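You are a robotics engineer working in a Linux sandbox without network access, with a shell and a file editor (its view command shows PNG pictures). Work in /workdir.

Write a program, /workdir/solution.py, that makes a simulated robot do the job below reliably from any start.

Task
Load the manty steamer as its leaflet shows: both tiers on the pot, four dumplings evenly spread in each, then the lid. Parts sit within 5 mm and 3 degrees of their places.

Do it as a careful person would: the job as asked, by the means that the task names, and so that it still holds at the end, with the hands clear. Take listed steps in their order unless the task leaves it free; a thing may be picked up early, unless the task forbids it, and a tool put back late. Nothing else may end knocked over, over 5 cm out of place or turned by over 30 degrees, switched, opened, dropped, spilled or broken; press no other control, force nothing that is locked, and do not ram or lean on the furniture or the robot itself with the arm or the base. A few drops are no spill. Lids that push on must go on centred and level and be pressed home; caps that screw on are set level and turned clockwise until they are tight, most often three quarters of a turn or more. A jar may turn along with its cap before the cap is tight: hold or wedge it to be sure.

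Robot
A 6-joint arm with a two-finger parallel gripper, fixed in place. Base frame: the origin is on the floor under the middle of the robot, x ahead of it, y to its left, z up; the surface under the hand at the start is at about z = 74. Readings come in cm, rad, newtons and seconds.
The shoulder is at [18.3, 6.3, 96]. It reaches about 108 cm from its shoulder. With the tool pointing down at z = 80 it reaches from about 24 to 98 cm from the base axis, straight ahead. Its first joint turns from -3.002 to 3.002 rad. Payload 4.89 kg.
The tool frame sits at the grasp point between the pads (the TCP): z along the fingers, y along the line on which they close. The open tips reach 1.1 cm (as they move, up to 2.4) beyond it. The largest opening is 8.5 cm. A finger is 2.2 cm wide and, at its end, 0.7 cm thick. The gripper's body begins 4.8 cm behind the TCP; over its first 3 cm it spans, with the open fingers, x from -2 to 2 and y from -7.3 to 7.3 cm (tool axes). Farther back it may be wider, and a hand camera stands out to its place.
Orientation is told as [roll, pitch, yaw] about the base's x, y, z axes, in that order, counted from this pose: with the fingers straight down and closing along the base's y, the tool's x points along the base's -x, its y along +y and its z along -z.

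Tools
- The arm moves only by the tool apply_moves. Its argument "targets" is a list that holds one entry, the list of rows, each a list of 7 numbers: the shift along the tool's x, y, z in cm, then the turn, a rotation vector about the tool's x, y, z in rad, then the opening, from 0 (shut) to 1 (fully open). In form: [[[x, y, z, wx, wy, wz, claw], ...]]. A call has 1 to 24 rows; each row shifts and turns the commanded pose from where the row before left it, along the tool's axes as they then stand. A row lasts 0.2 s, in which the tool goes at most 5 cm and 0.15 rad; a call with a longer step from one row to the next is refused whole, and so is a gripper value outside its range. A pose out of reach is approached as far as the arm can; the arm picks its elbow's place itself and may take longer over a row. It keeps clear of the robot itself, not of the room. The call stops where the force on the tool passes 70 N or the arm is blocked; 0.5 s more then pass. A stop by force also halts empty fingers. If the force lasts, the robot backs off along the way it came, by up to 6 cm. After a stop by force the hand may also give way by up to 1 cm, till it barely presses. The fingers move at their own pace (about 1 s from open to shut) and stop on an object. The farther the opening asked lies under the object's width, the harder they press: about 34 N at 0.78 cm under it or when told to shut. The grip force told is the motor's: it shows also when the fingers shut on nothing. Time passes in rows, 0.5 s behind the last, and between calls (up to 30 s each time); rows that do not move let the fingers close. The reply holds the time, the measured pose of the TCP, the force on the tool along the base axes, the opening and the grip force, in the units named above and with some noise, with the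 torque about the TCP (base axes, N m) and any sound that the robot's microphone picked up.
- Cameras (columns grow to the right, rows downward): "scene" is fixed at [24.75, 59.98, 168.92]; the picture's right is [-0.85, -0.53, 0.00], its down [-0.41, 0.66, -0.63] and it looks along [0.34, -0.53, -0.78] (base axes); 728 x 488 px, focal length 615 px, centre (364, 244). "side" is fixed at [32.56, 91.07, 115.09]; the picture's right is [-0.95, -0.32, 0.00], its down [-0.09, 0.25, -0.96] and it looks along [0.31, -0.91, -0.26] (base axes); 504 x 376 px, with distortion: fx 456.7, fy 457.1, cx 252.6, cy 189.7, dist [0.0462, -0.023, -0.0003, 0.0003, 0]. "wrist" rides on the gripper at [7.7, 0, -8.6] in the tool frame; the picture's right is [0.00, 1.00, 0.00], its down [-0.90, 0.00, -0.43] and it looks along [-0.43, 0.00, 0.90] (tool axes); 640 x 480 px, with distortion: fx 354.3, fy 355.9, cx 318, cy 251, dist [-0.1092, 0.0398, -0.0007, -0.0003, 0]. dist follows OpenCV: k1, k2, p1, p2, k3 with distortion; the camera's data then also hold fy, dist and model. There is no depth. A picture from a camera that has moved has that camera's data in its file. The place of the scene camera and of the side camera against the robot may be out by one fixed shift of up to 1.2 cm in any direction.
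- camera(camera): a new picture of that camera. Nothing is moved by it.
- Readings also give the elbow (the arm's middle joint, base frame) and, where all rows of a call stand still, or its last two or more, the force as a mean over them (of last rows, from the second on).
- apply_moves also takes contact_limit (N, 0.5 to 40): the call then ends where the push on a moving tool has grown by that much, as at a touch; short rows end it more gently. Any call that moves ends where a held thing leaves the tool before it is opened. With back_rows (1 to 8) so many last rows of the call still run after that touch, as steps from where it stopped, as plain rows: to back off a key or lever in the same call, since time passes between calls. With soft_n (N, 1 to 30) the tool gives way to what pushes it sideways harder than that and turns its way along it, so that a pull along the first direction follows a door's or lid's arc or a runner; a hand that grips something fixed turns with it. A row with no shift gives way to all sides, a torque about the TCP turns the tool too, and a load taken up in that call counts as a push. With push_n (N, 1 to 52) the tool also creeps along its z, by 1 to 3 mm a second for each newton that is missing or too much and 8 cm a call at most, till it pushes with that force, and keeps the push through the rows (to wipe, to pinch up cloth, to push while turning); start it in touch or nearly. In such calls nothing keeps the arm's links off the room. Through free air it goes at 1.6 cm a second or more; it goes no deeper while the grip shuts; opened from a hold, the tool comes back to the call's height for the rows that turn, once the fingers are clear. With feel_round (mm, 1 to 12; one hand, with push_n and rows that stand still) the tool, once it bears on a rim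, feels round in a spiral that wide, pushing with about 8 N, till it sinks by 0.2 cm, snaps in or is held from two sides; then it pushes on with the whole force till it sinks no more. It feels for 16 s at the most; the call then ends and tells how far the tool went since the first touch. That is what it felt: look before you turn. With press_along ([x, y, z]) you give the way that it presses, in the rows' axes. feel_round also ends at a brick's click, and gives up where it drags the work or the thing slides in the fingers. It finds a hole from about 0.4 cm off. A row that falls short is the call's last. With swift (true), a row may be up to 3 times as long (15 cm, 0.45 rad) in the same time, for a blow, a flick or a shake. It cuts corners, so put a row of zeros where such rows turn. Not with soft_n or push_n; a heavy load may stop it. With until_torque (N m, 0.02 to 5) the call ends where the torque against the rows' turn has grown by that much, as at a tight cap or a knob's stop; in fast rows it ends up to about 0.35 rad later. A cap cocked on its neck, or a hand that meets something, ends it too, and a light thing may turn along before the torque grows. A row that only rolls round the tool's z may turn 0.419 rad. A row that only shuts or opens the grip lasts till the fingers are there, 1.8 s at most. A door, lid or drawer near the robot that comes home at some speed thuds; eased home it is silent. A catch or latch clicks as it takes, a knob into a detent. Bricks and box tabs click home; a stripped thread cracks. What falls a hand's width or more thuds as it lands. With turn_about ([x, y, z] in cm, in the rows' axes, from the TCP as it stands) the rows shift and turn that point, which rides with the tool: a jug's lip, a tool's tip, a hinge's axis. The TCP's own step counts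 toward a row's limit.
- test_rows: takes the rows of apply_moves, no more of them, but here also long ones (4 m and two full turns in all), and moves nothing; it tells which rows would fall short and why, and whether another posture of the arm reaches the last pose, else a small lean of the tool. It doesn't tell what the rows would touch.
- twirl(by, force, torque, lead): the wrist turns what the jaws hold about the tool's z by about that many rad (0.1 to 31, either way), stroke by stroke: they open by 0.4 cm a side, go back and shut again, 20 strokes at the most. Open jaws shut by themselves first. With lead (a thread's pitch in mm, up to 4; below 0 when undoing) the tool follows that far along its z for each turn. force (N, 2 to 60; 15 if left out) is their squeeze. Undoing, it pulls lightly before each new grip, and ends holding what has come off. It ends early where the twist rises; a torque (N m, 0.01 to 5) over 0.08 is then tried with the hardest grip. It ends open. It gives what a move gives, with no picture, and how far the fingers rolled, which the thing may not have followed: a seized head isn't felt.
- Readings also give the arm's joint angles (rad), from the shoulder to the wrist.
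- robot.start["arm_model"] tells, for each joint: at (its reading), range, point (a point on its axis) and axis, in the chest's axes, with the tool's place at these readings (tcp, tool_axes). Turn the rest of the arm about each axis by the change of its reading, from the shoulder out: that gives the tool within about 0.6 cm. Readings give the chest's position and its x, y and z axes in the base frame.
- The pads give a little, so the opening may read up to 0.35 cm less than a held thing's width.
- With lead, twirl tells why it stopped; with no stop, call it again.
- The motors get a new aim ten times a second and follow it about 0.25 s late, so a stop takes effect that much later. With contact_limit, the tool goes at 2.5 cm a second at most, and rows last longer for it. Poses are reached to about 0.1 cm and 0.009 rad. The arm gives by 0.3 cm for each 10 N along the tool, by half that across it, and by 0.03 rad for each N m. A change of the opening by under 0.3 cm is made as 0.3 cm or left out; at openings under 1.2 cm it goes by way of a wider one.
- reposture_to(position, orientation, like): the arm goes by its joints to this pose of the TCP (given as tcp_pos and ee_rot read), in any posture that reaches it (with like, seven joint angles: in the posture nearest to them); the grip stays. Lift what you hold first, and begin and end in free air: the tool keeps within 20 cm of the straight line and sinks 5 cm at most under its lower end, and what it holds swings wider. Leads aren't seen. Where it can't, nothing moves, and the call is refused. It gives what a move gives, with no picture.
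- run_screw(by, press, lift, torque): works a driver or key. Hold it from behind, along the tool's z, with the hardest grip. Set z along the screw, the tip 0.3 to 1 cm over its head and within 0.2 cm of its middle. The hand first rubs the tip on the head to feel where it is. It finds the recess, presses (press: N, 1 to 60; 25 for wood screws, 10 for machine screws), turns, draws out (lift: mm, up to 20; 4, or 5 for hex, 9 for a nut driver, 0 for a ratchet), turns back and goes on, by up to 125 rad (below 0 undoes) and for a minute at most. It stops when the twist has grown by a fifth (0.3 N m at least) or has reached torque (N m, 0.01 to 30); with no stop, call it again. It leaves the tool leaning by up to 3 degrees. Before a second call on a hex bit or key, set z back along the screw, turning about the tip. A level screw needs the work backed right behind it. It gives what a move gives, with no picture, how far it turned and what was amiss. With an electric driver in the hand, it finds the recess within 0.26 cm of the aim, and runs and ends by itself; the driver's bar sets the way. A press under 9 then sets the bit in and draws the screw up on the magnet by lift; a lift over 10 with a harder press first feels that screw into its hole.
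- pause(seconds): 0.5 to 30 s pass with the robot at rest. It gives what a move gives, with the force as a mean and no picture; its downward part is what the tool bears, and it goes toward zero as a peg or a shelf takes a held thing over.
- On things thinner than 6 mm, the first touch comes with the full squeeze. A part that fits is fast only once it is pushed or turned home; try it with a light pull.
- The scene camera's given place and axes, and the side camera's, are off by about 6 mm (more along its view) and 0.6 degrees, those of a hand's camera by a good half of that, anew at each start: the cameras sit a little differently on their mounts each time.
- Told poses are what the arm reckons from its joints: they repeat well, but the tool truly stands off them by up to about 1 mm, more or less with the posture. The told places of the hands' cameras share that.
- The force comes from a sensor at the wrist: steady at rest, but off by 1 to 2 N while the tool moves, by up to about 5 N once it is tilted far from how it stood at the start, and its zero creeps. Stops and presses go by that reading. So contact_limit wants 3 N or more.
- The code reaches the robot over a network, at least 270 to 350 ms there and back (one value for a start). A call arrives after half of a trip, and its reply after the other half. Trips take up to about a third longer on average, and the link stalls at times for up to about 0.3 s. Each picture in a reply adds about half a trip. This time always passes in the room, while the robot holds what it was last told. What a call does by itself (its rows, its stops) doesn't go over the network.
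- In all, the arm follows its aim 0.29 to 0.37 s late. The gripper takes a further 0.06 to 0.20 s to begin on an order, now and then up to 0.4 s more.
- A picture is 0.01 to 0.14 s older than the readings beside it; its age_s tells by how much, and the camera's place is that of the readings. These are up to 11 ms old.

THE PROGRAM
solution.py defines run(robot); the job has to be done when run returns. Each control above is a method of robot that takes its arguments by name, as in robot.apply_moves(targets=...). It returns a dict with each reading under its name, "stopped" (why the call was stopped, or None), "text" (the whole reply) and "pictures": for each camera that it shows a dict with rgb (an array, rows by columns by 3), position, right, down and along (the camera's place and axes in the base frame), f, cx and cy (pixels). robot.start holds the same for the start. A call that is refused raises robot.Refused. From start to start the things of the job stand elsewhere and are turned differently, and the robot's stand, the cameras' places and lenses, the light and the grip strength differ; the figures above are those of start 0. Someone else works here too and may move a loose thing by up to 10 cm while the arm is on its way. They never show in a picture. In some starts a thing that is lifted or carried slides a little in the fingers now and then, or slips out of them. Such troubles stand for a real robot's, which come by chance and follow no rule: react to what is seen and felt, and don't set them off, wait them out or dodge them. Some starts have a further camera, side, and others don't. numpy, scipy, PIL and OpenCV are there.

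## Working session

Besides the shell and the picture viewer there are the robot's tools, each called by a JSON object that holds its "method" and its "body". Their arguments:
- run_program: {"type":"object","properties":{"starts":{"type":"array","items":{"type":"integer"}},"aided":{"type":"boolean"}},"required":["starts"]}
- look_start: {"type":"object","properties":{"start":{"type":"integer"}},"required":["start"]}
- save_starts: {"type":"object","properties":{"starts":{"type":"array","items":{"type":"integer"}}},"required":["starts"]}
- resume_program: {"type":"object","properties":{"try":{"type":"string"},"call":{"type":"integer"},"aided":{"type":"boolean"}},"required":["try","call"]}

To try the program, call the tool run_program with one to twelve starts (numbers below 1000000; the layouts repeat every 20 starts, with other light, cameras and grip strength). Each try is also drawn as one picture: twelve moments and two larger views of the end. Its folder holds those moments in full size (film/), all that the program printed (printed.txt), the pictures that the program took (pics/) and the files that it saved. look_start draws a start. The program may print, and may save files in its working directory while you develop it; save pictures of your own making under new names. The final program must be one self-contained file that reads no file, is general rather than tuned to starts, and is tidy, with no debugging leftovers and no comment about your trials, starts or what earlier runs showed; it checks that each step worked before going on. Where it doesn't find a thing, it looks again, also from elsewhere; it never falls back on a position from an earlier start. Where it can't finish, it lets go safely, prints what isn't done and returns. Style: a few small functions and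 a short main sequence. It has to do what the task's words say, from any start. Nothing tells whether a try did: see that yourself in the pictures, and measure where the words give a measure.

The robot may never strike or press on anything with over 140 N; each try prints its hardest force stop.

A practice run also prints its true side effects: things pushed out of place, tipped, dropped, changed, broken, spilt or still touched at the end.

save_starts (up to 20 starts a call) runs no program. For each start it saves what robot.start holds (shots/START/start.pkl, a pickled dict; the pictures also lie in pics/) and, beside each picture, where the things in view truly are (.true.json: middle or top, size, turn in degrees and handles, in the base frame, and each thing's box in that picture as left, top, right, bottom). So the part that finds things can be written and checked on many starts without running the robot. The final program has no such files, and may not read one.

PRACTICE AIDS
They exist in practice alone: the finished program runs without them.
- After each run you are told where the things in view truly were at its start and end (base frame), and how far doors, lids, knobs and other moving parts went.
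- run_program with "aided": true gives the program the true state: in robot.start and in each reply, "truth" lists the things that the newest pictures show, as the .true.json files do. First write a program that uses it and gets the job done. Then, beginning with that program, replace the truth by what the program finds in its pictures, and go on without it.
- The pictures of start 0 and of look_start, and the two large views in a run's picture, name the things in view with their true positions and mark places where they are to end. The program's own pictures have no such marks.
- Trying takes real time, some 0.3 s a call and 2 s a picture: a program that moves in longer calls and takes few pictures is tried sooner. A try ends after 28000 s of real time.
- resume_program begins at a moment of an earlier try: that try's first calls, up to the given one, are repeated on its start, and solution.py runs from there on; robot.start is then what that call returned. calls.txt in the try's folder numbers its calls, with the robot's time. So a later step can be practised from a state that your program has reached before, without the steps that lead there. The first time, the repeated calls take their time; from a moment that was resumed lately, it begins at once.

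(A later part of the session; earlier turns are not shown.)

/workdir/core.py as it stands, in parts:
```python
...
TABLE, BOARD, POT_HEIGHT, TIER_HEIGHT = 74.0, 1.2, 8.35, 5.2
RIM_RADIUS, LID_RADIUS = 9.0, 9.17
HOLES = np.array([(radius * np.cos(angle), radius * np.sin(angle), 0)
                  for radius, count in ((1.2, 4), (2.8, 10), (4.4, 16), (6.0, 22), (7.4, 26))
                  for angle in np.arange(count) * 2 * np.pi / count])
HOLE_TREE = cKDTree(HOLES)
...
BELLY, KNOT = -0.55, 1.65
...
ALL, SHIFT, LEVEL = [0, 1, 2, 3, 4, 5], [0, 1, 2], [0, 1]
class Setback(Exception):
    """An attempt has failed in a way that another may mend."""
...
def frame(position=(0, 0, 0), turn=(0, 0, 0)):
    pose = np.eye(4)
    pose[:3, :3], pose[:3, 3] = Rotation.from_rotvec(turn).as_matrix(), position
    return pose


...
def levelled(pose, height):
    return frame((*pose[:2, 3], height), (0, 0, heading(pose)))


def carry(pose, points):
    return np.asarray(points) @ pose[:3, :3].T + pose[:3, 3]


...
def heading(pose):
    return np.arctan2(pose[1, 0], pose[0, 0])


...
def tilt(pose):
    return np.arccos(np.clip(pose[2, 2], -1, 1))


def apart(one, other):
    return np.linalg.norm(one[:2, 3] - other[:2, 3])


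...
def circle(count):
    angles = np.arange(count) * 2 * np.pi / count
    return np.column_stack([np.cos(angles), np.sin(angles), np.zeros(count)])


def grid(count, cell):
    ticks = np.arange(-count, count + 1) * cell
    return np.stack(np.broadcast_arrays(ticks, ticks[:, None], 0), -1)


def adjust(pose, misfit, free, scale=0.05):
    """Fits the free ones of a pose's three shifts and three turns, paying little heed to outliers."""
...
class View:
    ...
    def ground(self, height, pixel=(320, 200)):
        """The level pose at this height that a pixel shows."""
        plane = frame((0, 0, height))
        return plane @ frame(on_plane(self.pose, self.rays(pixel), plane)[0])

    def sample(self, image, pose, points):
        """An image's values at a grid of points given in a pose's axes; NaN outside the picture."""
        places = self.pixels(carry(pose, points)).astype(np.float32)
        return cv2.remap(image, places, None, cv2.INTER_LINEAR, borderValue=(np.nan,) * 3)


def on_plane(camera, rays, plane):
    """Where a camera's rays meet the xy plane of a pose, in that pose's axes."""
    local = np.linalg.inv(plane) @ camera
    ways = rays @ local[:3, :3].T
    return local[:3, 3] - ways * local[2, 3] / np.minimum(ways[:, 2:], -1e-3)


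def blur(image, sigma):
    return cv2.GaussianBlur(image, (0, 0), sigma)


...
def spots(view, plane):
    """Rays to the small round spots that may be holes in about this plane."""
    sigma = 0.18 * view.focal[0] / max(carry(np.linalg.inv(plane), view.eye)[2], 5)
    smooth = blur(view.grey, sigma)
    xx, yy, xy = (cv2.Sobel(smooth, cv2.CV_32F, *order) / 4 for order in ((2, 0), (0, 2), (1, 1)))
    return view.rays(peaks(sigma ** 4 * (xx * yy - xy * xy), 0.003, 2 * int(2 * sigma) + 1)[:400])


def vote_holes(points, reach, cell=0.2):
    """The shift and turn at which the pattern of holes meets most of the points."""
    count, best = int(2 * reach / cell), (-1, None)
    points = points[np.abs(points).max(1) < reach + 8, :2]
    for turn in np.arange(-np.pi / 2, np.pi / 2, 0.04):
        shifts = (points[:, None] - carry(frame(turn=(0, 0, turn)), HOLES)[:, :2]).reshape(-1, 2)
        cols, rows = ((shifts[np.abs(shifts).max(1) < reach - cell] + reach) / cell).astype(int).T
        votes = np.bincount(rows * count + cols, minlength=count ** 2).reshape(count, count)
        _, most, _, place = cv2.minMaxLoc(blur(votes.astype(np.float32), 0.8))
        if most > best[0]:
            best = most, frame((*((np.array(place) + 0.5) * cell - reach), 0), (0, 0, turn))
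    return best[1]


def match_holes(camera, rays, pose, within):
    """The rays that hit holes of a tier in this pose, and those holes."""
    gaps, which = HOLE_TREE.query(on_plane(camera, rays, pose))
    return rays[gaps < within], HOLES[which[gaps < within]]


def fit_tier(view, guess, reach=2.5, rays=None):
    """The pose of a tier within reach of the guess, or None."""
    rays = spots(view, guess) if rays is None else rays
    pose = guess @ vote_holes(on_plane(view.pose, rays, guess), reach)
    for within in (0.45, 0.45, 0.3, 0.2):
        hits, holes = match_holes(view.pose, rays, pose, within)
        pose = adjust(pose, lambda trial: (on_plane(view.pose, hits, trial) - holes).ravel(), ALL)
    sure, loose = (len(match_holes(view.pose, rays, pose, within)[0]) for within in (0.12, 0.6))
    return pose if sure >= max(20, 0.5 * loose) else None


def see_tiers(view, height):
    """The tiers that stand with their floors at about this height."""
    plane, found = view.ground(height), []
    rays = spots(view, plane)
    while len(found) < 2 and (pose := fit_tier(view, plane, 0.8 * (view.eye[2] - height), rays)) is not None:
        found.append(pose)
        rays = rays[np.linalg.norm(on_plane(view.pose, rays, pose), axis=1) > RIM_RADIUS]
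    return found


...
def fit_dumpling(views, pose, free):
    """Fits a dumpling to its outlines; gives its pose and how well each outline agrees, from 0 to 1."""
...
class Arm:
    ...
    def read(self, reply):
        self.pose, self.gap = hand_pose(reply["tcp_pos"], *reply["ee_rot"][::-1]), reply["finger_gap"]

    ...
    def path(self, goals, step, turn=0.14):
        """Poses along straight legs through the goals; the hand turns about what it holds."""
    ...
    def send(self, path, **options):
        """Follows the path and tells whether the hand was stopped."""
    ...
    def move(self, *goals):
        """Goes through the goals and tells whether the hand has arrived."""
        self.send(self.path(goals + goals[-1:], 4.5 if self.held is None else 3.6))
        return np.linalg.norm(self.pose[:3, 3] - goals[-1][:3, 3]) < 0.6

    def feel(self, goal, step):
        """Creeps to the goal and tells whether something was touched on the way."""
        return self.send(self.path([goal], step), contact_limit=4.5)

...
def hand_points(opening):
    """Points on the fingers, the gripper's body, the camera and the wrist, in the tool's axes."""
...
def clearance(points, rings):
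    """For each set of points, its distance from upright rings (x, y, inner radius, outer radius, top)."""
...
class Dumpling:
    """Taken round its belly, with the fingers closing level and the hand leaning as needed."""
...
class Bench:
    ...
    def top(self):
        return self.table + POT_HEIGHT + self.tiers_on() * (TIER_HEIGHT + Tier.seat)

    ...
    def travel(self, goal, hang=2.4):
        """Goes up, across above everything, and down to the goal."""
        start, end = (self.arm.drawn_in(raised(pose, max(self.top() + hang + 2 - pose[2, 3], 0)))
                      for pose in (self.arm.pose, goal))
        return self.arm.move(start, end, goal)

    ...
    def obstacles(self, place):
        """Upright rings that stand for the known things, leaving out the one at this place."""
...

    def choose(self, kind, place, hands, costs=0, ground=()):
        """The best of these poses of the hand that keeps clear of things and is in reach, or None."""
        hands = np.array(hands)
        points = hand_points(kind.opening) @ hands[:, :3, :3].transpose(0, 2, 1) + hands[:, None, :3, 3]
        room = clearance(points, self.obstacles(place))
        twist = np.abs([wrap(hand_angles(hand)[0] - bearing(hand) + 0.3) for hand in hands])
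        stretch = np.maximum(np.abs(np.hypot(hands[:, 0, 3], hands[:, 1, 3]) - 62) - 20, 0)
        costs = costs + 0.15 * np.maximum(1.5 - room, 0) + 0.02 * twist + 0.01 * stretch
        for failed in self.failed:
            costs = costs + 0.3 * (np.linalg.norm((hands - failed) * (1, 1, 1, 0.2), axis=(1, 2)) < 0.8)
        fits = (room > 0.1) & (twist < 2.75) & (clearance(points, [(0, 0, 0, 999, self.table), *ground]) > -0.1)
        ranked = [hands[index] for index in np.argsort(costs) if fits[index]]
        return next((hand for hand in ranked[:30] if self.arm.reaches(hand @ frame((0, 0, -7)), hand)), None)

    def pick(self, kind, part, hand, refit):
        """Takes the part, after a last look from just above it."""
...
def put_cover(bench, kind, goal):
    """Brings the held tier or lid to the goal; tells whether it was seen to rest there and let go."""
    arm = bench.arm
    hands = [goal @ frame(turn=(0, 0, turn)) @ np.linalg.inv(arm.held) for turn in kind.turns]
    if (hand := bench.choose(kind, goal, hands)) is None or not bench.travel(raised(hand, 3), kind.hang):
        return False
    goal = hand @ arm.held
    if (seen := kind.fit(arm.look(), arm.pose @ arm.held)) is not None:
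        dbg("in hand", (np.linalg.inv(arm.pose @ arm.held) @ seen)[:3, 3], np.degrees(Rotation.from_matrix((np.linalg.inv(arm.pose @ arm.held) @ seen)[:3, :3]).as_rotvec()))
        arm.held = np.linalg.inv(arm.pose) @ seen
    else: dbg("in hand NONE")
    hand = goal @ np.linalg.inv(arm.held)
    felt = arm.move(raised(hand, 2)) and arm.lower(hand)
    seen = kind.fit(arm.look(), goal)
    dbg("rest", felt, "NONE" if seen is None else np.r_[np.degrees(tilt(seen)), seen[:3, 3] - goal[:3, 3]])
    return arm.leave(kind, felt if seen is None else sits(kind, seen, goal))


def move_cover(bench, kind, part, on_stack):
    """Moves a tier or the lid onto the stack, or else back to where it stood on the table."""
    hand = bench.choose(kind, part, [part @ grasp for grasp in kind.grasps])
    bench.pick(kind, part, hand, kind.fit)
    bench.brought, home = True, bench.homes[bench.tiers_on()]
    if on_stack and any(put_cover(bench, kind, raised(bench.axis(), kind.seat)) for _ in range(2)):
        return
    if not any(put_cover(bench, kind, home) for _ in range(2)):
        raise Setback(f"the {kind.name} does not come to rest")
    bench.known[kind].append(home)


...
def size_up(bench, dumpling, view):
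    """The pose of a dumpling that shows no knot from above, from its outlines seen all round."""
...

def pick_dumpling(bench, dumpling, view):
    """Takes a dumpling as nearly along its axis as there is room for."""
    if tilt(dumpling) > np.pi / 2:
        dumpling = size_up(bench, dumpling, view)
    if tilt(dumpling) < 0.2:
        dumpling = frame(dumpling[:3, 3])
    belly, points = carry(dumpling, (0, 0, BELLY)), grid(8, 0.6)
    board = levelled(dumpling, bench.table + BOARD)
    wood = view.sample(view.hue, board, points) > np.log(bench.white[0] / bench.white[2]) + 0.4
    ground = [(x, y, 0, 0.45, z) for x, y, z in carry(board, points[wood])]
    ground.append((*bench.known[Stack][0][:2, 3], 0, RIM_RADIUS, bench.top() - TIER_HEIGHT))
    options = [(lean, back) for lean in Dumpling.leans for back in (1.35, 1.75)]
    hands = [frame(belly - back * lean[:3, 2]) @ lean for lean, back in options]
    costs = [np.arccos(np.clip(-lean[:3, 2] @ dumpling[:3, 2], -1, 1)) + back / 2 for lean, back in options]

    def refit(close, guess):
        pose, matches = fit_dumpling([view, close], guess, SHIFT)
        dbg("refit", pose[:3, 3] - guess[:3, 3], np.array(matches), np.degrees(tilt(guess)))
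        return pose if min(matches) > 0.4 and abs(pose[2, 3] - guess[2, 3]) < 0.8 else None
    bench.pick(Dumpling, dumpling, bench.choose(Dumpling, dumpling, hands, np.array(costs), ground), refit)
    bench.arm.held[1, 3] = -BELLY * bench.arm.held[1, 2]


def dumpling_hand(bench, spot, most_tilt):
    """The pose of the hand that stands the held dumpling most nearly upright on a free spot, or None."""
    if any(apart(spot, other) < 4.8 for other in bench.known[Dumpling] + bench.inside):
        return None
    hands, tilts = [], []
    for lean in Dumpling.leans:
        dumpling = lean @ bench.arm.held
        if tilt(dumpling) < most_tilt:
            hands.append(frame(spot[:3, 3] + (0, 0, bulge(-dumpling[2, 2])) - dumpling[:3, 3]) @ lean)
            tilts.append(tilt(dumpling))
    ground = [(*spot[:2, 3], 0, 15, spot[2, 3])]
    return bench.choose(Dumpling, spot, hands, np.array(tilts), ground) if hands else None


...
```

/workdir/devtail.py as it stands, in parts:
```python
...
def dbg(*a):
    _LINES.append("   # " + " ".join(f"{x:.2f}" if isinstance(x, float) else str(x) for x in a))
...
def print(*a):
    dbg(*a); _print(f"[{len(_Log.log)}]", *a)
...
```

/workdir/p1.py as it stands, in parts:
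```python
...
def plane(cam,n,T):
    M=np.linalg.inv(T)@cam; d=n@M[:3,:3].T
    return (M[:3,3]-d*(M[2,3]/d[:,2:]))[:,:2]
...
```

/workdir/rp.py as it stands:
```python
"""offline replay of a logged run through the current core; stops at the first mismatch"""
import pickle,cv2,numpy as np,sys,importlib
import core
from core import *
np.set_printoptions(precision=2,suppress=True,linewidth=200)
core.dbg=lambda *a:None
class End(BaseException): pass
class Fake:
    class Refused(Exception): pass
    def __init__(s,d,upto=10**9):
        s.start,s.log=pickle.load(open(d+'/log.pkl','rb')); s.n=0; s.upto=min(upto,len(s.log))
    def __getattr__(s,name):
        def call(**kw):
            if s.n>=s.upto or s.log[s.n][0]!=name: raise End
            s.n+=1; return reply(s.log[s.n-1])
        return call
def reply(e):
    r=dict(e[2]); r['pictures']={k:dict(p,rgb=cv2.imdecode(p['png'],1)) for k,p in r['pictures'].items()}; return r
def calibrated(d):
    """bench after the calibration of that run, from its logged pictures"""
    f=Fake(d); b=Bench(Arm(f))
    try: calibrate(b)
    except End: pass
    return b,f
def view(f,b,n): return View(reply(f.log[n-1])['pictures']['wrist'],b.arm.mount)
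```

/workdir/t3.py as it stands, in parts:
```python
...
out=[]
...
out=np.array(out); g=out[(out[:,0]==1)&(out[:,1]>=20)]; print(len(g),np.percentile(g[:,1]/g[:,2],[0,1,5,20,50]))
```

{"method": "run_program", "body": {"starts": [44,45,46,47]}}

```text
start 44: the program ran to its end; ended at 399 s after 203 calls; force stops 0; side effects: none; picture: runs/018_start44/film.png
truly, at the start (base frame, cm): steamer pot middle [53.6, -29.0, 78.2], turned -84.0 degrees; steamer tier middle [42.0, -2.5, 76.8], turned -90.0 degrees; frozen dumpling middle [44.6, -47.4, 76.9], turned 90.0 degrees; frozen dumpling middle [44.6, -54.8, 76.9], turned 137.0 degrees; frozen dumpling middle [45.0, -64.0, 76.9], turned -75.0 degrees; frozen dumpling middle [47.7, -72.6, 76.9], turned 50.0 degrees; steamer tier middle [65.8, -1.7, 76.8], turned -8.0 degrees; frozen dumpling middle [32.0, -42.5, 76.2], turned 1.0 degrees; frozen dumpling middle [33.0, -52.3, 76.9], turned 90.0 degrees; frozen dumpling middle [36.8, -62.2, 76.9], turned 12.0 degrees; frozen dumpling middle [35.6, -71.7, 76.9], turned -132.0 degrees; steamer lid middle [65.4, -56.5, 76.9], turned -23.0 degrees; dumpling board middle [40.7, -58.5, 74.6], turned -90.0 degrees
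truly, at the end (base frame, cm): steamer pot middle [57.0, -32.0, 78.2], turned -83.0 degrees; steamer tier middle [43.2, -16.1, 76.8], turned -79.0 degrees; frozen dumpling middle [62.3, -35.0, 83.6], turned 168.0 degrees; frozen dumpling middle [62.8, -30.5, 83.6], turned 103.0 degrees; frozen dumpling middle [45.0, -64.0, 76.9], turned -75.0 degrees; frozen dumpling middle [47.7, -72.6, 76.9], turned 50.0 degrees; steamer tier middle [57.0, -32.2, 84.3], turned -44.0 degrees; frozen dumpling middle [58.8, -37.8, 83.6], turned 138.0 degrees; frozen dumpling middle [52.4, -32.2, 83.6], turned -112.0 degrees; frozen dumpling middle [36.8, -62.2, 76.9], turned 12.0 degrees; frozen dumpling middle [35.6, -71.7, 76.9], turned -132.0 degrees; steamer lid middle [65.4, -56.5, 76.9], turned -23.0 degrees; bun box leaflet middle [91.4, -46.0, 88.3], turned -90.0 degrees; dumpling board middle [40.7, -58.5, 74.6], turned -90.0 degrees
   dropped level 0 at 16.0 from the stack
[34] Setback: it has slipped out of the fingers.
   dropped level 1 at 13.6 from the stack
[145] Setback: it has slipped out of the fingers.
[152] Setback: there is no room to take the dumpling.
[172] Setback: the fingers were stopped on the way to the dumpling.
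[175] Setback: there is no room to take the dumpling.
[178] Setback: there is no room to take the dumpling.
[185] Setback: the fingers were stopped on the way to the dumpling.
[188] Setback: there is no room to take the dumpling.
[191] Setback: there is no room to take the dumpling.
[194] Setback: there is no room to take the dumpling.
[197] Setback: there is no room to take the dumpling.
[199] Not done: 1 of 2 tiers are on, the top one with 4 of 4 dumplings, and the lid is not.

start 45: the program ran to its end; ended at 1943 s after 1089 calls; force stops 0; side effects: none; picture: runs/018_start45/film.png
truly, at the start (base frame, cm): steamer pot middle [68.3, -14.5, 78.2], turned -90.0 degrees; steamer tier middle [56.7, 11.7, 76.8], turned -87.0 degrees; frozen dumpling middle [54.9, -31.3, 76.9], turned 154.0 degrees; frozen dumpling middle [59.2, -39.8, 76.9], turned 139.0 degrees; frozen dumpling middle [59.5, -47.2, 76.9], turned -174.0 degrees; frozen dumpling middle [58.0, -60.4, 76.2], turned 105.0 degrees; steamer tier middle [79.6, 13.8, 76.8], turned -90.0 degrees; frozen dumpling middle [47.8, -31.9, 76.9], turned 167.0 degrees; frozen dumpling middle [48.6, -41.2, 76.9], turned -149.0 degrees; frozen dumpling middle [50.7, -50.1, 76.9], turned -163.0 degrees; frozen dumpling middle [48.2, -60.1, 76.3], turned 21.0 degrees; steamer lid middle [78.9, -46.3, 76.9], turned -70.0 degrees
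truly, at the end (base frame, cm): steamer pot middle [68.3, -14.6, 78.2], turned -90.0 degrees; steamer tier middle [68.4, -14.6, 84.3], turned -90.0 degrees; frozen dumpling middle [71.8, -17.9, 83.6], turned -177.0 degrees; frozen dumpling middle [65.1, -17.7, 83.6], turned -132.0 degrees; frozen dumpling middle [71.8, -11.2, 83.6], turned -74.0 degrees; frozen dumpling middle [65.3, -11.3, 83.6], turned 154.0 degrees; steamer tier middle [75.6, 3.5, 80.3], turned -92.0 degrees; frozen dumpling middle [47.8, -31.8, 76.9], turned 167.0 degrees; frozen dumpling middle [48.6, -41.2, 76.9], turned -149.0 degrees; frozen dumpling middle [50.7, -50.1, 76.9], turned -163.0 degrees; frozen dumpling middle [48.2, -60.1, 76.3], turned 21.0 degrees; steamer lid middle [78.9, -46.3, 76.9], turned -70.0 degrees
truly, parts that move: pink bun box left front ear turns from 90 (shut) to 0 (open) degrees: -0 at the start, -0 to -0 on the way, -0 at the end; light switch rocker turns from -7 (shut) to 7 (open) degrees: 7 at the start, 7 to 7 on the way, 7 at the end; pink bun box right front ear turns from 90 (shut) to 0 (open) degrees: -0 at the start, -0 to -0 on the way, -0 at the end
   dropped level 0 at 10.7 from the stack
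[34] Setback: it has slipped out of the fingers.
[78] Setback: the tier does not come to rest.
[125] Setback: the dumpling is no longer where it was.
   dropped level 1 at 10.3 from the stack
[213] Setback: it has slipped out of the fingers.
[275] Setback: no tier is to be seen.
[335] Setback: no tier is to be seen.
[395] Setback: no tier is to be seen.
[455] Setback: no tier is to be seen.
[515] Setback: no tier is to be seen.
[575] Setback: no tier is to be seen.
[582] Setback: the fingers were stopped on the way to the tier.
[663] Setback: no tier is to be seen.
[723] Setback: no tier is to be seen.
[783] Setback: no tier is to be seen.
[843] Setback: no tier is to be seen.
[903] Setback: no tier is to be seen.
[963] Setback: no tier is to be seen.
[1023] Setback: no tier is to be seen.
[1083] Setback: no tier is to be seen.
[1085] Not done: 1 of 2 tiers are on, the top one with 4 of 4 dumplings, and the lid is not.

start 46: the program ran to its end; ended at 1201 s after 641 calls; force stops 0; side effects: none; picture: runs/018_start46/film.png
truly, at the start (base frame, cm): steamer pot middle [47.7, -18.9, 78.2], turned -89.0 degrees; steamer tier middle [36.8, 7.5, 76.8], turned -88.0 degrees; frozen dumpling middle [39.6, -37.4, 76.9], turned 90.0 degrees; frozen dumpling middle [42.3, -44.5, 76.9], turned 165.0 degrees; frozen dumpling middle [39.6, -52.2, 76.9], turned -176.0 degrees; frozen dumpling middle [35.8, -62.4, 76.9], turned 25.0 degrees; steamer tier middle [60.0, 9.8, 76.8], turned -88.0 degrees; frozen dumpling middle [32.2, -34.1, 76.9], turned 84.0 degrees; frozen dumpling middle [31.1, -43.4, 76.9], turned 131.0 degrees; frozen dumpling middle [28.5, -52.8, 76.9], turned 87.0 degrees; frozen dumpling middle [25.8, -61.7, 76.2], turned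 8.0 degrees; steamer lid middle [61.7, -50.1, 76.9], turned -113.0 degrees; dumpling board middle [35.7, -48.5, 74.6], turned -90.0 degrees
truly, at the end (base frame, cm): steamer pot middle [47.8, -19.0, 78.2], turned -89.0 degrees; steamer tier middle [39.3, -7.4, 83.0], turned -124.0 degrees; frozen dumpling middle [43.6, -29.5, 75.7], turned 9.0 degrees; frozen dumpling middle [51.0, -22.3, 83.6], turned -175.0 degrees; frozen dumpling middle [51.0, -15.7, 83.6], turned 125.0 degrees; frozen dumpling middle [35.8, -62.4, 76.9], turned 25.0 degrees; steamer tier middle [47.7, -19.0, 84.3], turned -90.0 degrees; frozen dumpling middle [32.2, -34.1, 76.9], turned 84.0 degrees; frozen dumpling middle [44.4, -22.3, 83.6], turned -110.0 degrees; frozen dumpling middle [44.4, -15.7, 83.6], turned 127.0 degrees; frozen dumpling middle [25.8, -61.7, 76.2], turned 8.0 degrees; steamer lid middle [61.7, -50.1, 76.9], turned -113.0 degrees; checked towel middle [41.9, 32.2, 76.0], its own corners [[38.9, 39.1, 74.1], [51.3, 34.2, 74.1], [53.5, 24.7, 74.1], [31.6, 30.2, 74.2]], 22% lying open
truly, parts that move: light switch rocker turns from -7 (shut) to 7 (open) degrees: 7 at the start, 7 to 7 on the way, 7 at the end; pink bun box left inner wall turns from 90 (shut) to 0 (open) degrees: 0 at the start, 0 to 0 on the way, 0 at the end; pink bun box left outer wall turns from 90 (shut) to 0 (open) degrees: 0 at the start, 0 to 0 on the way, 0 at the end; pink bun box right front ear turns from 90 (shut) to 0 (open) degrees: -0 at the start, -0 to -0 on the way, -0 at the end; pink bun box right outer wall turns from 90 (shut) to 0 (open) degrees: 0 at the start, 0 to 0 on the way, 0 at the end; pink bun box left front ear turns from 90 (shut) to 0 (open) degrees: -0 at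 the start, -0 to -0 on the way, -0 at the end
   dropped level 0 at 10.7 from the stack
[34] Setback: it has slipped out of the fingers.
[68] Setback: it has slipped out of the fingers.
   dropped level 1 at 12.4 from the stack
[153] Setback: it has slipped out of the fingers.
[215] Setback: no tier is to be seen.
[275] Setback: no tier is to be seen.
[335] Setback: no tier is to be seen.
[395] Setback: no tier is to be seen.
[455] Setback: no tier is to be seen.
[515] Setback: no tier is to be seen.
[575] Setback: no tier is to be seen.
[635] Setback: no tier is to be seen.
[637] Not done: 1 of 2 tiers are on, the top one with 4 of 4 dumplings, and the lid is not.

start 47: the program ran to its end; ended at 994 s after 540 calls; force stops 0; side effects: none; picture: runs/018_start47/film.png
truly, at the start (base frame, cm): steamer pot middle [69.0, -18.1, 78.2], turned -18.0 degrees; steamer tier middle [52.4, 8.6, 76.8], turned -89.0 degrees; frozen dumpling middle [57.7, -38.0, 76.9], turned 159.0 degrees; frozen dumpling middle [59.3, -45.3, 76.3], turned -87.0 degrees; frozen dumpling middle [53.3, -52.1, 76.9], turned -178.0 degrees; frozen dumpling middle [54.7, -62.8, 76.9], turned 80.0 degrees; steamer tier middle [73.0, 7.5, 76.8], turned -90.0 degrees; frozen dumpling middle [45.0, -34.0, 76.9], turned 19.0 degrees; frozen dumpling middle [44.2, -42.3, 76.9], turned -73.0 degrees; frozen dumpling middle [45.5, -51.9, 76.9], turned 10.0 degrees; frozen dumpling middle [46.4, -64.7, 76.3], turned -96.0 degrees; steamer lid middle [73.5, -51.7, 76.9], turned -4.0 degrees; dumpling board middle [49.5, -48.3, 74.6], turned -92.0 degrees
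truly, at the end (base frame, cm): steamer pot middle [69.2, -18.1, 78.2], turned -16.0 degrees; steamer tier middle [69.3, -18.3, 84.3], turned -18.0 degrees; frozen dumpling middle [53.1, -52.1, 76.9], turned -120.0 degrees; frozen dumpling middle [65.8, -20.7, 83.6], turned 109.0 degrees; frozen dumpling middle [50.6, -46.3, 76.9], turned -179.0 degrees; frozen dumpling middle [54.6, -62.7, 76.9], turned 80.0 degrees; steamer tier middle [76.4, -6.6, 83.0], turned -27.0 degrees; frozen dumpling middle [74.7, -21.9, 83.5], turned 132.0 degrees; frozen dumpling middle [71.3, -23.9, 83.6], turned -100.0 degrees; frozen dumpling middle [45.6, -51.9, 76.9], turned 10.0 degrees; frozen dumpling middle [46.4, -64.7, 76.3], turned -96.0 degrees; steamer lid middle [73.5, -51.7, 76.9], turned -4.0 degrees; bun box leaflet middle [101.4, -36.0, 88.3], turned -90.0 degrees; steamer leaflet middle [94.5, 8.1, 88.3], turned -87.0 degrees; dumpling board middle [49.5, -48.3, 74.6], turned -92.0 degrees
   dropped level 0 at 11.5 from the stack
[44] Setback: it has slipped out of the fingers.
[112] Setback: the fingers have missed the dumpling.
   dropped level 1 at 9.5 from the stack
[188] Setback: it has slipped out of the fingers.
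[250] Setback: no tier is to be seen.
[310] Setback: no tier is to be seen.
[370] Setback: no tier is to be seen.
[430] Setback: no tier is to be seen.
[438] Setback: the fingers were stopped on the way to the tier.
[484] Setback: the fingers were stopped on the way to the dumpling.
[491] Setback: the fingers were stopped on the way to the dumpling.
[498] Setback: the fingers were stopped on the way to the dumpling.
[505] Setback: the fingers were stopped on the way to the dumpling.
[512] Setback: the fingers were stopped on the way to the dumpling.
[519] Setback: the fingers were stopped on the way to the dumpling.
[526] Setback: the fingers were stopped on the way to the dumpling.
[534] Setback: the fingers were stopped on the way to the dumpling.
[536] Not done: 1 of 2 tiers are on, the top one with 2 of 4 dumplings, and the lid is not.
```

```bash
cd /workdir && ls runs/018_start45/film | head -30 && python3 - <<'E'
import cv2,numpy as np
ims=[cv2.imread(f'runs/018_start{s}/film.png')[600:,:] for s in (44,45,46,47)]
print([i.shape for i in ims])
cv2.imwrite('v/m.png',np.vstack(ims))
E
for s in 44 45 46 47; do echo == $s; grep -E "#" runs/018_start$s/log.txt | grep -vE "refit|to be seen" | cut -c1-130 | head -30; done
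```

```text
00_0s.png
01_63s.png
02_114s.png
03_170s.png
04_275s.png
05_432s.png
06_670s.png
07_884s.png
08_1090s.png
09_1281s.png
10_1580s.png
11_1943s.png
[(400, 1280, 3), (400, 1280, 3), (400, 1280, 3), (400, 1280, 3)]
== 44
   # Setback: it has slipped out of the fingers.
   # in hand [0.04 0.08 0.04] [-0.09  0.21  0.3 ]
   # rest True [ 0.1  -0.01  0.04  0.05]
   # cover [ 0.28  0.02 -0.14  0.01 -0.04] [ 0.02 -0.14 -0.04]
   # fill 0.11/1 0.04/2 0.12/1 0.08/1
   # Setback: it has slipped out of the fingers.
   # fill 4.02/1 1.97/2 6.63/1 3.13/2
   # Setback: there is no room to take the dumpling.
   # fill 4.03/1 1.95/3 1.78/1
   # fill 0.06/1 1.96/2 1.77/2
   # Setback: the fingers were stopped on the way to the dumpling.
   # fill 0.07/1 1.97/1 3.09/1 6.65/1
   # Setback: there is no room to take the dumpling.
   # fill 0.06/1 1.97/1 3.10/1 6.64/1
   # Setback: there is no room to take the dumpling.
   # fill 0.06/1 1.98/1 1.79/1
   # Setback: the fingers were stopped on the way to the dumpling.
   # fill 0.08/1 2.01/1 6.61/2 3.04/1
   # Setback: there is no room to take the dumpling.
   # fill 0.05/1 1.98/1 3.08/2 6.61/2
   # Setback: there is no room to take the dumpling.
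   # fill 0.06/1 1.95/1 3.06/0 6.59/2
   # Setback: there is no room to take the dumpling.
   # fill 0.07/1 1.96/1 3.12/2 6.60/1
   # Setback: there is no room to take the dumpling.
   # Not done: 1 of 2 tiers are on, the top one with 4 of 4 dumplings, and the lid is not.
== 45
   # Setback: it has slipped out of the fingers.
   # in hand [ 0.01 -0.07  0.02] [-0.49 -0.34  1.03]
   # rest False NONE
   # in hand [-0.27 -0.37  0.21] [-7.17  5.6   0.6 ]
   # rest False NONE
   # in hand NONE
   # rest False NONE
   # in hand NONE
   # rest False NONE
   # Setback: the tier does not come to rest.
   # in hand [-0.05 -0.04  0.03] [-0.54  0.39  0.43]
   # rest True [ 0.18 -0.02  0.04  0.03]
   # cover [ 0.13 -0.03  0.04 -0.01 -0.01] [-0.03  0.04 -0.01]
   # Setback: the dumpling is no longer where it was.
   # fill 0.14/2 0.13/1 0.07/1 0.08/1
   # Setback: it has slipped out of the fingers.
   # fill 0.13/2 0.12/1 0.07/1 0.09/1
   # fill 0.13/1 0.12/1 0.08/1 0.07/1
   # fill 0.14/1 0.12/1 0.10/2 0.08/1
   # fill 0.14/1 0.12/1 0.09/2 0.08/1
   # fill 0.14/1 0.13/1 0.08/2 0.09/1
   # fill 0.12/2 0.11/0 0.08/1 0.07/1
   # straighten [ -0.15  -0.12 -81.97]
   # Setback: the fingers were stopped on the way to the tier.
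   # cover [ 0.04  0.19 -0.1  -0.05  3.37] [ 0.19 -0.1   3.37]
   # straighten [ 0.22 -0.11  3.37]
   # in hand [ 0.02 -0.15  0.01] [-0.47 -0.36  0.91]
   # rest True [ 0.23  0.08 -0.04  0.05]
   # cover [ 0.08  0.04 -0.04 -0.01 -0.12] [ 0.04 -0.04 -0.12]
   # fill 0.26/1 0.22/1 0.20/1 0.16/1
== 46
   # Setback: it has slipped out of the fingers.
   # in hand [-0.01 -0.15  0.01] [-0.41 -0.17  1.08]
   # rest True [ 0.25 -0.01 -0.03  0.08]
   # cover [ 0.03  0.01 -0.04  0.02  0.02] [ 0.01 -0.04  0.02]
   # Setback: it has slipped out of the fingers.
   # fill 0.09/0 0.04/0 0.05/1 0.04/1
   # Setback: it has slipped out of the fingers.
   # fill 0.09/2 0.04/0 0.06/1 0.03/0
   # fill 0.09/1 0.04/0 0.05/1 0.05/0
   # fill 0.09/1 0.04/0 0.06/2 0.05/0
   # fill 0.09/1 0.04/0 0.06/2 0.05/0
   # fill 0.10/1 0.04/0 0.06/2 0.05/0
   # fill 0.10/1 0.05/0 0.06/1 0.05/0
   # fill 0.09/2 0.04/0 0.05/1 0.04/0
   # fill 0.09/1 0.05/0 0.06/1 0.04/0
   # Not done: 1 of 2 tiers are on, the top one with 4 of 4 dumplings, and the lid is not.
== 47
   # Setback: it has slipped out of the fingers.
   # in hand [ 0.02 -0.05 -0.01] [ 0.06 -0.4   0.39]
   # rest True [ 0.06 -0.02 -0.06  0.02]
   # cover [ 0.11 -0.04 -0.06 -0.01  0.18] [-0.04 -0.06  0.18]
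   # Setback: the fingers have missed the dumpling.
   # fill 0.03/1 0.07/1 0.04/0 0.12/1
   # Setback: it has slipped out of the fingers.
   # fill 0.03/1 0.06/1 0.04/0 0.12/2
   # fill 0.03/1 0.06/1 0.05/1 0.10/2
   # fill 0.03/1 0.07/1 0.05/1 0.12/3
   # fill 0.01/1 0.06/1 0.05/0 0.11/2
   # straighten [ -0.06  -0.14 -82.93]
   # Setback: the fingers were stopped on the way to the tier.
   # cover [ 0.23  0.06  0.14 -0.01  1.75] [0.06 0.14 1.75]
   # straighten [0.07 0.14 1.79]
   # in hand [ 0.02 -0.04  0.02] [-0.39  0.36 -0.03]
   # rest True [ 0.18 -0.    0.04 -0.  ]
   # cover [ 0.16 -0.03  0.   -0.02  0.23] [-0.03  0.    0.23]
   # fill 0.76/1 1.99/3 1.22/0
   # fill 0.78/1 1.32/1
   # Setback: the fingers were stopped on the way to the dumpling.
   # fill 0.76/1 1.31/1
   # Setback: the fingers were stopped on the way to the dumpling.
   # fill 0.78/1 1.31/1
   # Setback: the fingers were stopped on the way to the dumpling.
   # fill 0.77/2 1.31/2
   # Setback: the fingers were stopped on the way to the dumpling.
   # fill 0.77/1 1.32/1
   # Setback: the fingers were stopped on the way to the dumpling.
   # fill 0.77/1 1.32/1
```

View /workdir/v/m.png

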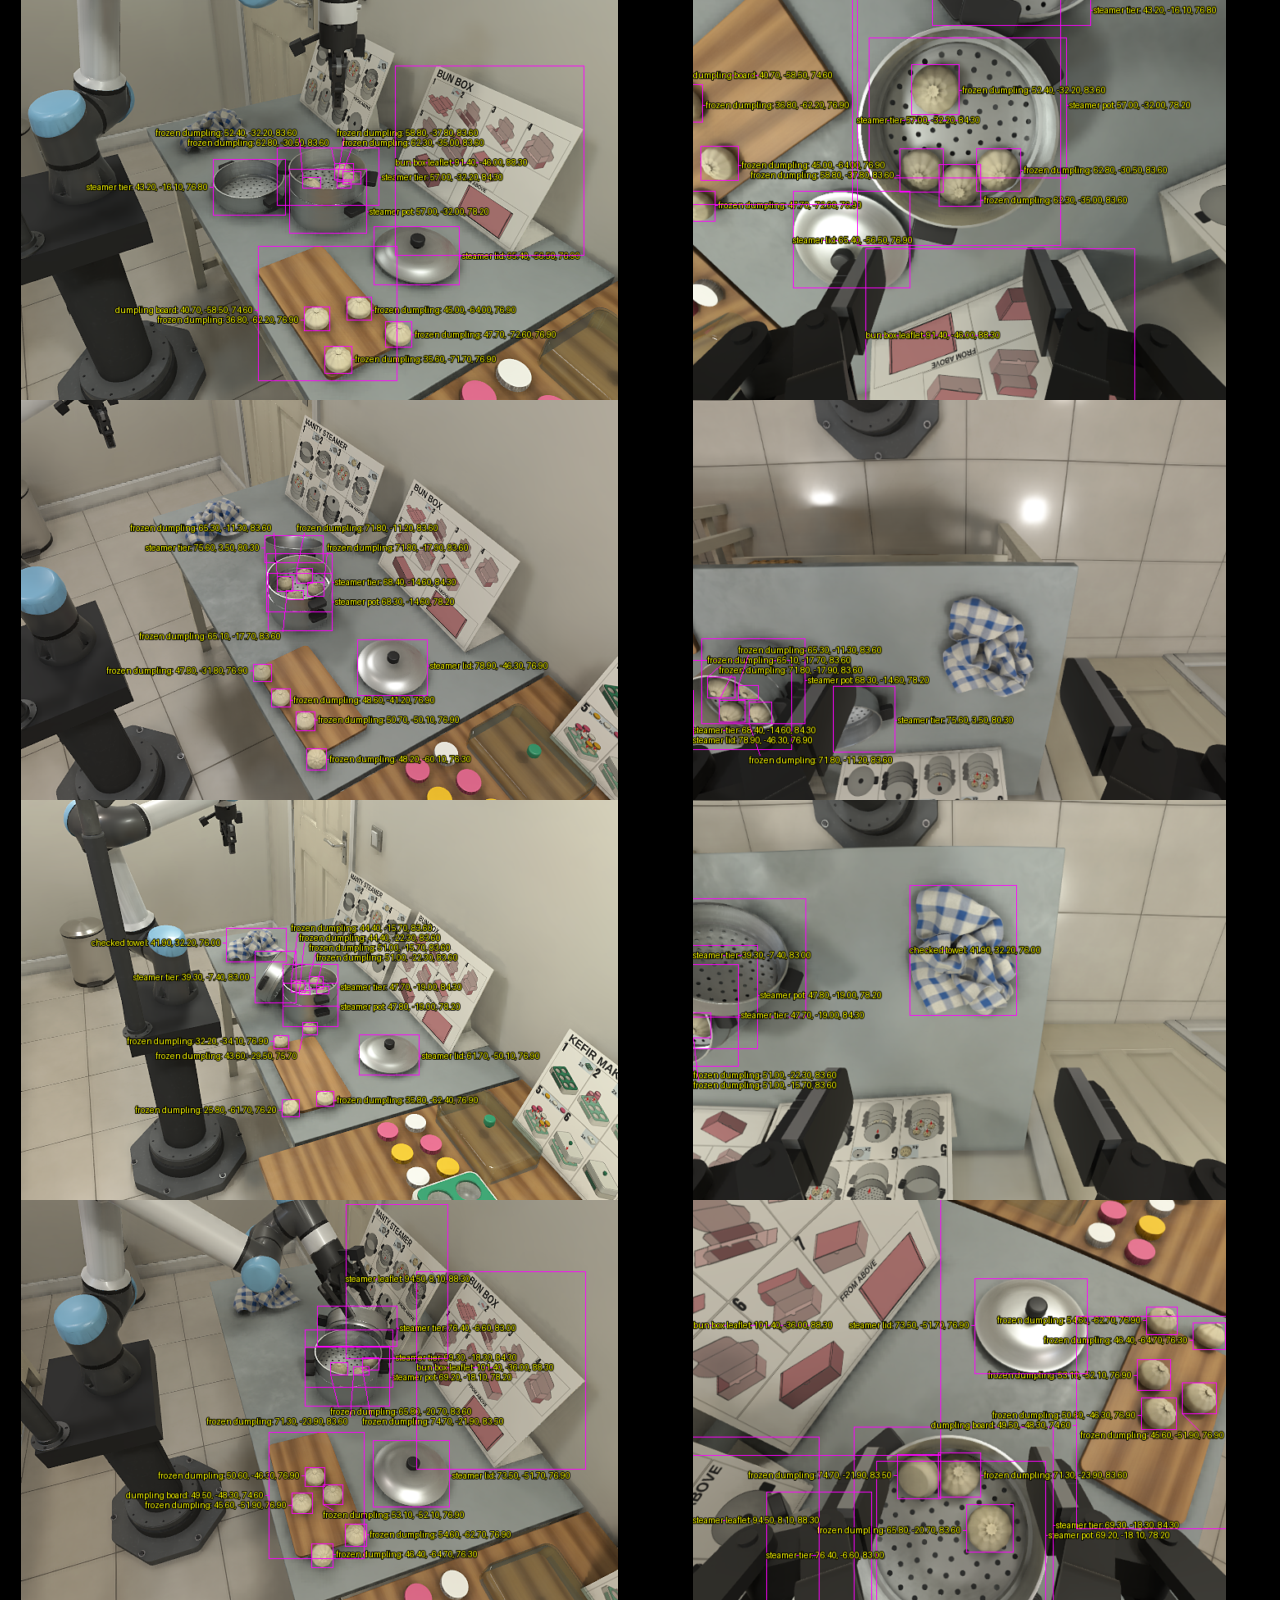

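```bash
cd /workdir && grep -B3 "straighten \[ -0" runs/018_start45/log.txt runs/018_start47/log.txt | cut -c1-170; cat > t4.py <<'E'
from rp import *
import core
def votes(points, reach, cell=0.2):
    count=int(2*reach/cell); out=[]
    points = points[np.abs(points).max(1) < reach + 8, :2]
    for turn in np.arange(-np.pi / 2, np.pi / 2, 0.04):
        shifts = (points[:, None] - carry(frame(turn=(0, 0, turn)), HOLES)[:, :2]).reshape(-1, 2)
        cols, rows = ((shifts[np.abs(shifts).max(1) < reach - cell] + reach) / cell).astype(int).T
        v = np.bincount(rows * count + cols, minlength=count ** 2).reshape(count, count)
        _, most, _, place = cv2.minMaxLoc(blur(v.astype(np.float32), 0.8))
        out.append((most, frame((*((np.array(place) + 0.5) * cell - reach), 0), (0, 0, turn))))
    return out
def refine(view,pose,rays):
    for within in (0.45, 0.45, 0.3, 0.2):
        hits, holes = match_holes(view.pose, rays, pose, within)
        pose = adjust(pose, lambda trial: (on_plane(view.pose, hits, trial) - holes).ravel(), ALL)
    return pose,[len(match_holes(view.pose, rays, pose, w)[0]) for w in (0.06,0.12,0.6)]
for d in ('runs/018_start45','runs/018_start47'):
    b,f=calibrated(d)
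    L=open(d+'/log.txt').read().split('\n')
    i=[k for k,l in enumerate(L) if 'straighten [ -0' in l][0]
    n=int(L[i-1].split()[0])
    prev=[int(l.split()[0]) for l in L[:i-1] if l.endswith(' locate>look_at>look')][-1]
    for n in (prev,n):
        v=view(f,b,n); h=b.table+POT_HEIGHT-0.6; plane=v.ground(h); rays=spots(v,plane)
        vs=votes(on_plane(v.pose,rays,plane),0.8*(v.eye[2]-h))
        print(d,n,len(rays))
        for m,p in sorted(vs,key=lambda e:-e[0])[:5]:
            q,c=refine(v,plane@p,rays); print('  %.2f'%m,'%.1f'%np.degrees(heading(p)),'->',q[:3,3],'%.1f'%np.degrees(heading(q)),c)
E
python3 t4.py
```

```text
runs/018_start45/log.txt-576 withdraw n=2 t=1034.2 p=[34.97, 29.87, 118.01] r=[-0.1  0.   0.3] gap=8.48 F=[0.1, 0.0, -0.2] M=[-0.02, 0.01, 0.02]
runs/018_start45/log.txt-577 locate>look_at n=16 t=1038.3 p=[69.82, -15.02, 105.55] r=[ -0.2  -0.2 -12.1] gap=8.48 F=[-0.1, 0.4, -0.7] M=[-0.08, -0.01, 0.0]
runs/018_start45/log.txt-578 locate>look_at>look
runs/018_start45/log.txt:   # straighten [ -0.15  -0.12 -81.97]
--
runs/018_start47/log.txt-431 withdraw n=2 t=783.9 p=[35.0, 29.86, 117.81] r=[ 0.1 -0.4 -0.1] gap=8.51 F=[1.1, 0.8, 0.3] M=[-0.13, 0.16, 0.01]
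runs/018_start47/log.txt-432 locate>look_at n=17 t=788.3 p=[70.9, -18.57, 105.3] r=[ -0.1   0.3 -14.4] gap=8.51 F=[0.1, 1.8, -0.2] M=[-0.28, 0.02, 0.0]
runs/018_start47/log.txt-433 locate>look_at>look
runs/018_start47/log.txt:   # straighten [ -0.06  -0.14 -82.93]
runs/018_start45 518 315
  8.17 -90.0 -> [ 68.08 -14.59  81.77] -89.0 [46, 48, 54]
  8.02 -87.7 -> [ 68.08 -14.59  81.77] -89.0 [46, 48, 54]
  6.37 8.5 -> [ 68.08 -14.59  81.79] 8.0 [22, 27, 54]
  5.91 77.3 -> [ 68.08 -14.59  81.79] 77.2 [22, 23, 44]
  5.84 22.3 -> [ 68.08 -14.6   81.79] 21.8 [22, 25, 54]
runs/018_start45 578 317
  8.92 8.5 -> [ 68.1  -14.59  81.79] 8.0 [22, 30, 55]
  8.71 -90.0 -> [ 68.1  -14.59  81.77] -89.0 [46, 48, 55]
  7.79 22.3 -> [ 68.1  -14.59  81.79] 21.8 [22, 25, 55]
  7.65 -87.7 -> [ 68.1  -14.59  81.77] -89.0 [46, 48, 55]
  7.24 -19.0 -> [ 68.1  -14.59  81.79] -19.8 [23, 25, 57]
runs/018_start47 373 353
  8.71 -19.0 -> [ 69.   -18.32  81.7 ] -17.9 [45, 48, 59]
  7.64 -16.7 -> [ 69.   -18.32  81.7 ] -17.9 [45, 48, 59]
  6.22 79.6 -> [ 68.99 -18.32  81.72] 79.1 [23, 26, 56]
  5.66 -87.7 -> [ 69.   -18.32  81.71] -87.1 [23, 24, 59]
  5.60 -32.7 -> [ 68.99 -18.32  81.71] -31.7 [23, 23, 48]
runs/018_start47 433 358
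  9.44 79.6 -> [ 68.99 -18.34  81.72] 79.1 [23, 28, 55]
  9.31 -19.0 -> [ 68.99 -18.34  81.71] -17.9 [45, 49, 59]
  8.19 -87.7 -> [ 68.99 -18.34  81.71] -87.1 [23, 26, 61]
  7.34 65.8 -> [ 68.99 -18.34  81.72] 65.1 [23, 28, 57]
  7.31 -16.7 -> [ 68.99 -18.34  81.71] -17.9 [45, 49, 59]
```

```bash
cd /workdir && python3 - <<'E'
s=open('core.py').read()
def rep(a,b,n=1):
    global s
    assert s.count(a)==n,(a,s.count(a))
    s=s.replace(a,b)
a=s.index('def vote_holes('); b=s.index('def see_tiers(')
s=s[:a]+'''def vote_holes(points, reach, cell=0.2):
    """The few shifts and turns at which the pattern of holes meets most of the points."""
    count, found = int(2 * reach / cell), []
    points = points[np.abs(points).max(1) < reach + 8, :2]
    for turn in np.arange(-np.pi / 2, np.pi / 2, 0.04):
        shifts = (points[:, None] - carry(frame(turn=(0, 0, turn)), HOLES)[:, :2]).reshape(-1, 2)
        cols, rows = ((shifts[np.abs(shifts).max(1) < reach - cell] + reach) / cell).astype(int).T
        votes = np.bincount(rows * count + cols, minlength=count ** 2).reshape(count, count)
        _, most, _, place = cv2.minMaxLoc(blur(votes.astype(np.float32), 0.8))
        found.append((most, (*((np.array(place) + 0.5) * cell - reach), 0), (0, 0, turn)))
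    return [frame(shift, turn) for _, shift, turn in sorted(found)[-5:]]


def match_holes(camera, rays, pose, within):
    """The rays that hit holes of a tier in this pose, and those holes."""
    gaps, which = HOLE_TREE.query(on_plane(camera, rays, pose))
    return rays[gaps < within], HOLES[which[gaps < within]]


def snap_holes(camera, rays, pose):
    """Fits a tier's pose to the rays that pass close to its holes."""
    for within in (0.45, 0.45, 0.3, 0.2):
        hits, holes = match_holes(camera, rays, pose, within)
        pose = adjust(pose, lambda trial: (on_plane(camera, hits, trial) - holes).ravel(), ALL)
    return pose


def fit_tier(view, guess, reach=2.5, rays=None):
    """The pose of a tier within reach of the guess, or None."""
    def hits(trial, within=0.12):
        return len(match_holes(view.pose, rays, trial, within)[0])
    rays = spots(view, guess) if rays is None else rays
    votes = vote_holes(on_plane(view.pose, rays, guess), reach)
    pose = max((snap_holes(view.pose, rays, guess @ vote) for vote in votes), key=hits)
    return pose if hits(pose) >= max(20, 0.58 * hits(pose, 0.6)) else None


'''+s[b:]
rep('''    def choose(self, kind, place, hands, costs=0, ground=()):''','''    def choose(self, opening, place, hands, costs=0, ground=()):''')
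rep('points = hand_points(kind.opening) @ hands','points = hand_points(opening) @ hands')
rep('bench.choose(kind, goal, hands)','bench.choose(kind.opening, goal, hands)')
rep('bench.choose(kind, part, [part','bench.choose(kind.opening, part, [part')
rep('bench.choose(Dumpling, spot, hands','bench.choose(Dumpling.opening, spot, hands')
a=s.index('def pick_dumpling('); b=s.index('def dumpling_hand(')
s=s[:a]+'''def nudge(bench, dumpling):
    """Drags a dumpling a little way to where it has more room, with the fingers astride its top."""
    arm, ways = bench.arm, 2.5 * circle(12)
    way = ways[clearance((dumpling[:3, 3] + ways)[:, None], bench.obstacles(dumpling)).argmax()]
    hands = [frame(dumpling[:3, 3] + (0, 0, 0.7) - 2.2 * lean[:3, 2]) @ lean for lean in Dumpling.leans]
    arm.opening, bench.failed = 3.4, []
    hand = bench.choose(arm.opening, dumpling, hands, np.array([np.pi - tilt(hand) for hand in hands]))
    if hand is not None and bench.travel(hand @ frame((0, 0, -5))):
        arm.feel(hand @ frame((0, 0, -1.5)), 2)
        if arm.feel(hand @ frame((0, 0, 1)), 0.3):
            arm.send(arm.path([frame(way) @ arm.pose], 0.3), push_n=3)
        arm.move(arm.pose @ frame((0, 0, -5)))


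def dumpling_grasp(bench, dumpling, view):
    """The pose of the hand that takes a dumpling as nearly along its axis as there is room for, or None."""
    belly, points = carry(dumpling, (0, 0, BELLY)), grid(8, 0.6)
    board = levelled(dumpling, bench.table + BOARD)
    wood = view.sample(view.hue, board, points) > np.log(bench.white[0] / bench.white[2]) + 0.4
    ground = [(x, y, 0, 0.45, z) for x, y, z in carry(board, points[wood])]
    ground.append((*bench.known[Stack][0][:2, 3], 0, RIM_RADIUS, bench.top() - TIER_HEIGHT))
    options = [(lean, back) for lean in Dumpling.leans for back in (1.35, 1.75)]
    hands = [frame(belly - back * lean[:3, 2]) @ lean for lean, back in options]
    costs = [np.arccos(np.clip(-lean[:3, 2] @ dumpling[:3, 2], -1, 1)) + back / 2 for lean, back in options]
    return bench.choose(Dumpling.opening, dumpling, hands, np.array(costs), ground)


def pick_dumpling(bench, dumpling, view):
    def refit(close, guess):
        pose, matches = fit_dumpling([view, close], guess, SHIFT)
        dbg("refit", pose[:3, 3] - guess[:3, 3], np.array(matches), np.degrees(tilt(guess)))
        return pose if min(matches) > 0.4 and abs(pose[2, 3] - guess[2, 3]) < 0.8 else None
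    if tilt(dumpling) > np.pi / 2:
        dumpling = size_up(bench, dumpling, view)
    if tilt(dumpling) < 0.2:
        dumpling = frame(dumpling[:3, 3])
    hand = dumpling_grasp(bench, dumpling, view)
    if hand is None or sum(apart(failed, dumpling) < 2.5 for failed in bench.failed) > 1:
        nudge(bench, dumpling)
        raise Setback("the dumpling was hemmed in")
    bench.pick(Dumpling, dumpling, hand, refit)
    bench.arm.held[1, 3] = -BELLY * bench.arm.held[1, 2]


'''+s[b:]
open('core.py','w').write(s)
E
sed -n '/^14[0-9] /p;/^15[0-3] /p' runs/018_start44/log.txt | cut -c1-120; sed -n 148,158p runs/018_start44/calls.txt
```

```text
140 fetch_cover>move_cover>pick n=7 t=285.2 p=[45.94, -4.21, 85.36] r=[  0.2  -0.3 -25.2] gap=2.52 F=[0.2, 0.7, 0.5] M=[
141 fetch_cover>move_cover>pick>look
142 fetch_cover>move_cover>pick>take n=4 t=289.5 p=[46.0, -4.26, 78.86] r=[  0.2  -0.3 -25.2] gap=2.52 F=[-1.2, 1.3, -0.
143 fetch_cover>move_cover>pick>take>grip n=1 t=291.4 p=[45.96, -4.25, 78.89] r=[ -0.2  -0.3 -26.1] gap=0.38 F=[-1.9, 1.
144 fetch_cover>move_cover>put_cover>choose>reaches
145 fetch_cover>move_cover>put_cover n=13 t=299.1 p=[48.15, -9.25, 98.79] r=[  0.2  -0.2 -14.5] gap=0.0 F=[-0.7, 0.1, -0
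146 withdraw n=3 t=300.7 p=[48.14, -9.24, 104.02] r=[  0.2  -0.2 -14.5] gap=0.0 F=[0.0, 0.5, -0.3] M=[-0.08, 0.0, 0.0]
147 check_cover>look_at n=8 t=303.3 p=[54.34, -29.52, 108.73] r=[  0.   -0.4 -28.2] gap=0.0 F=[-0.3, 1.2, -0.1] M=[-0.17
148 check_cover>look_at>look
149 locate>look_at n=4 t=306.0 p=[55.09, -30.08, 105.27] r=[  0.    0.1 -28.7] gap=0.0 F=[-0.5, 0.3, 0.0] M=[-0.06, -0.0
150 locate>look_at>look
151 locate>look_at n=5 t=308.9 p=[58.64, -32.99, 105.3] r=[  0.    0.1 -29.6] gap=0.0 F=[-0.6, 1.0, -0.3] M=[-0.17, -0.0
152 locate>look_at>look
153 withdraw n=2 t=311.5 p=[58.64, -32.99, 105.3] r=[  0.    0.1 -29.6] gap=0.0 F=[-0.4, 1.0, -0.5] M=[-0.17, -0.05, 0.0
148 296.8 s apply_moves
149 299.1 s apply_moves
150 300.7 s apply_moves
151 303.3 s apply_moves
152 303.8 s camera
153 306.0 s apply_moves
154 306.4 s camera
155 308.9 s apply_moves
156 309.3 s camera
157 311.5 s apply_moves
158 313.3 s apply_moves
```

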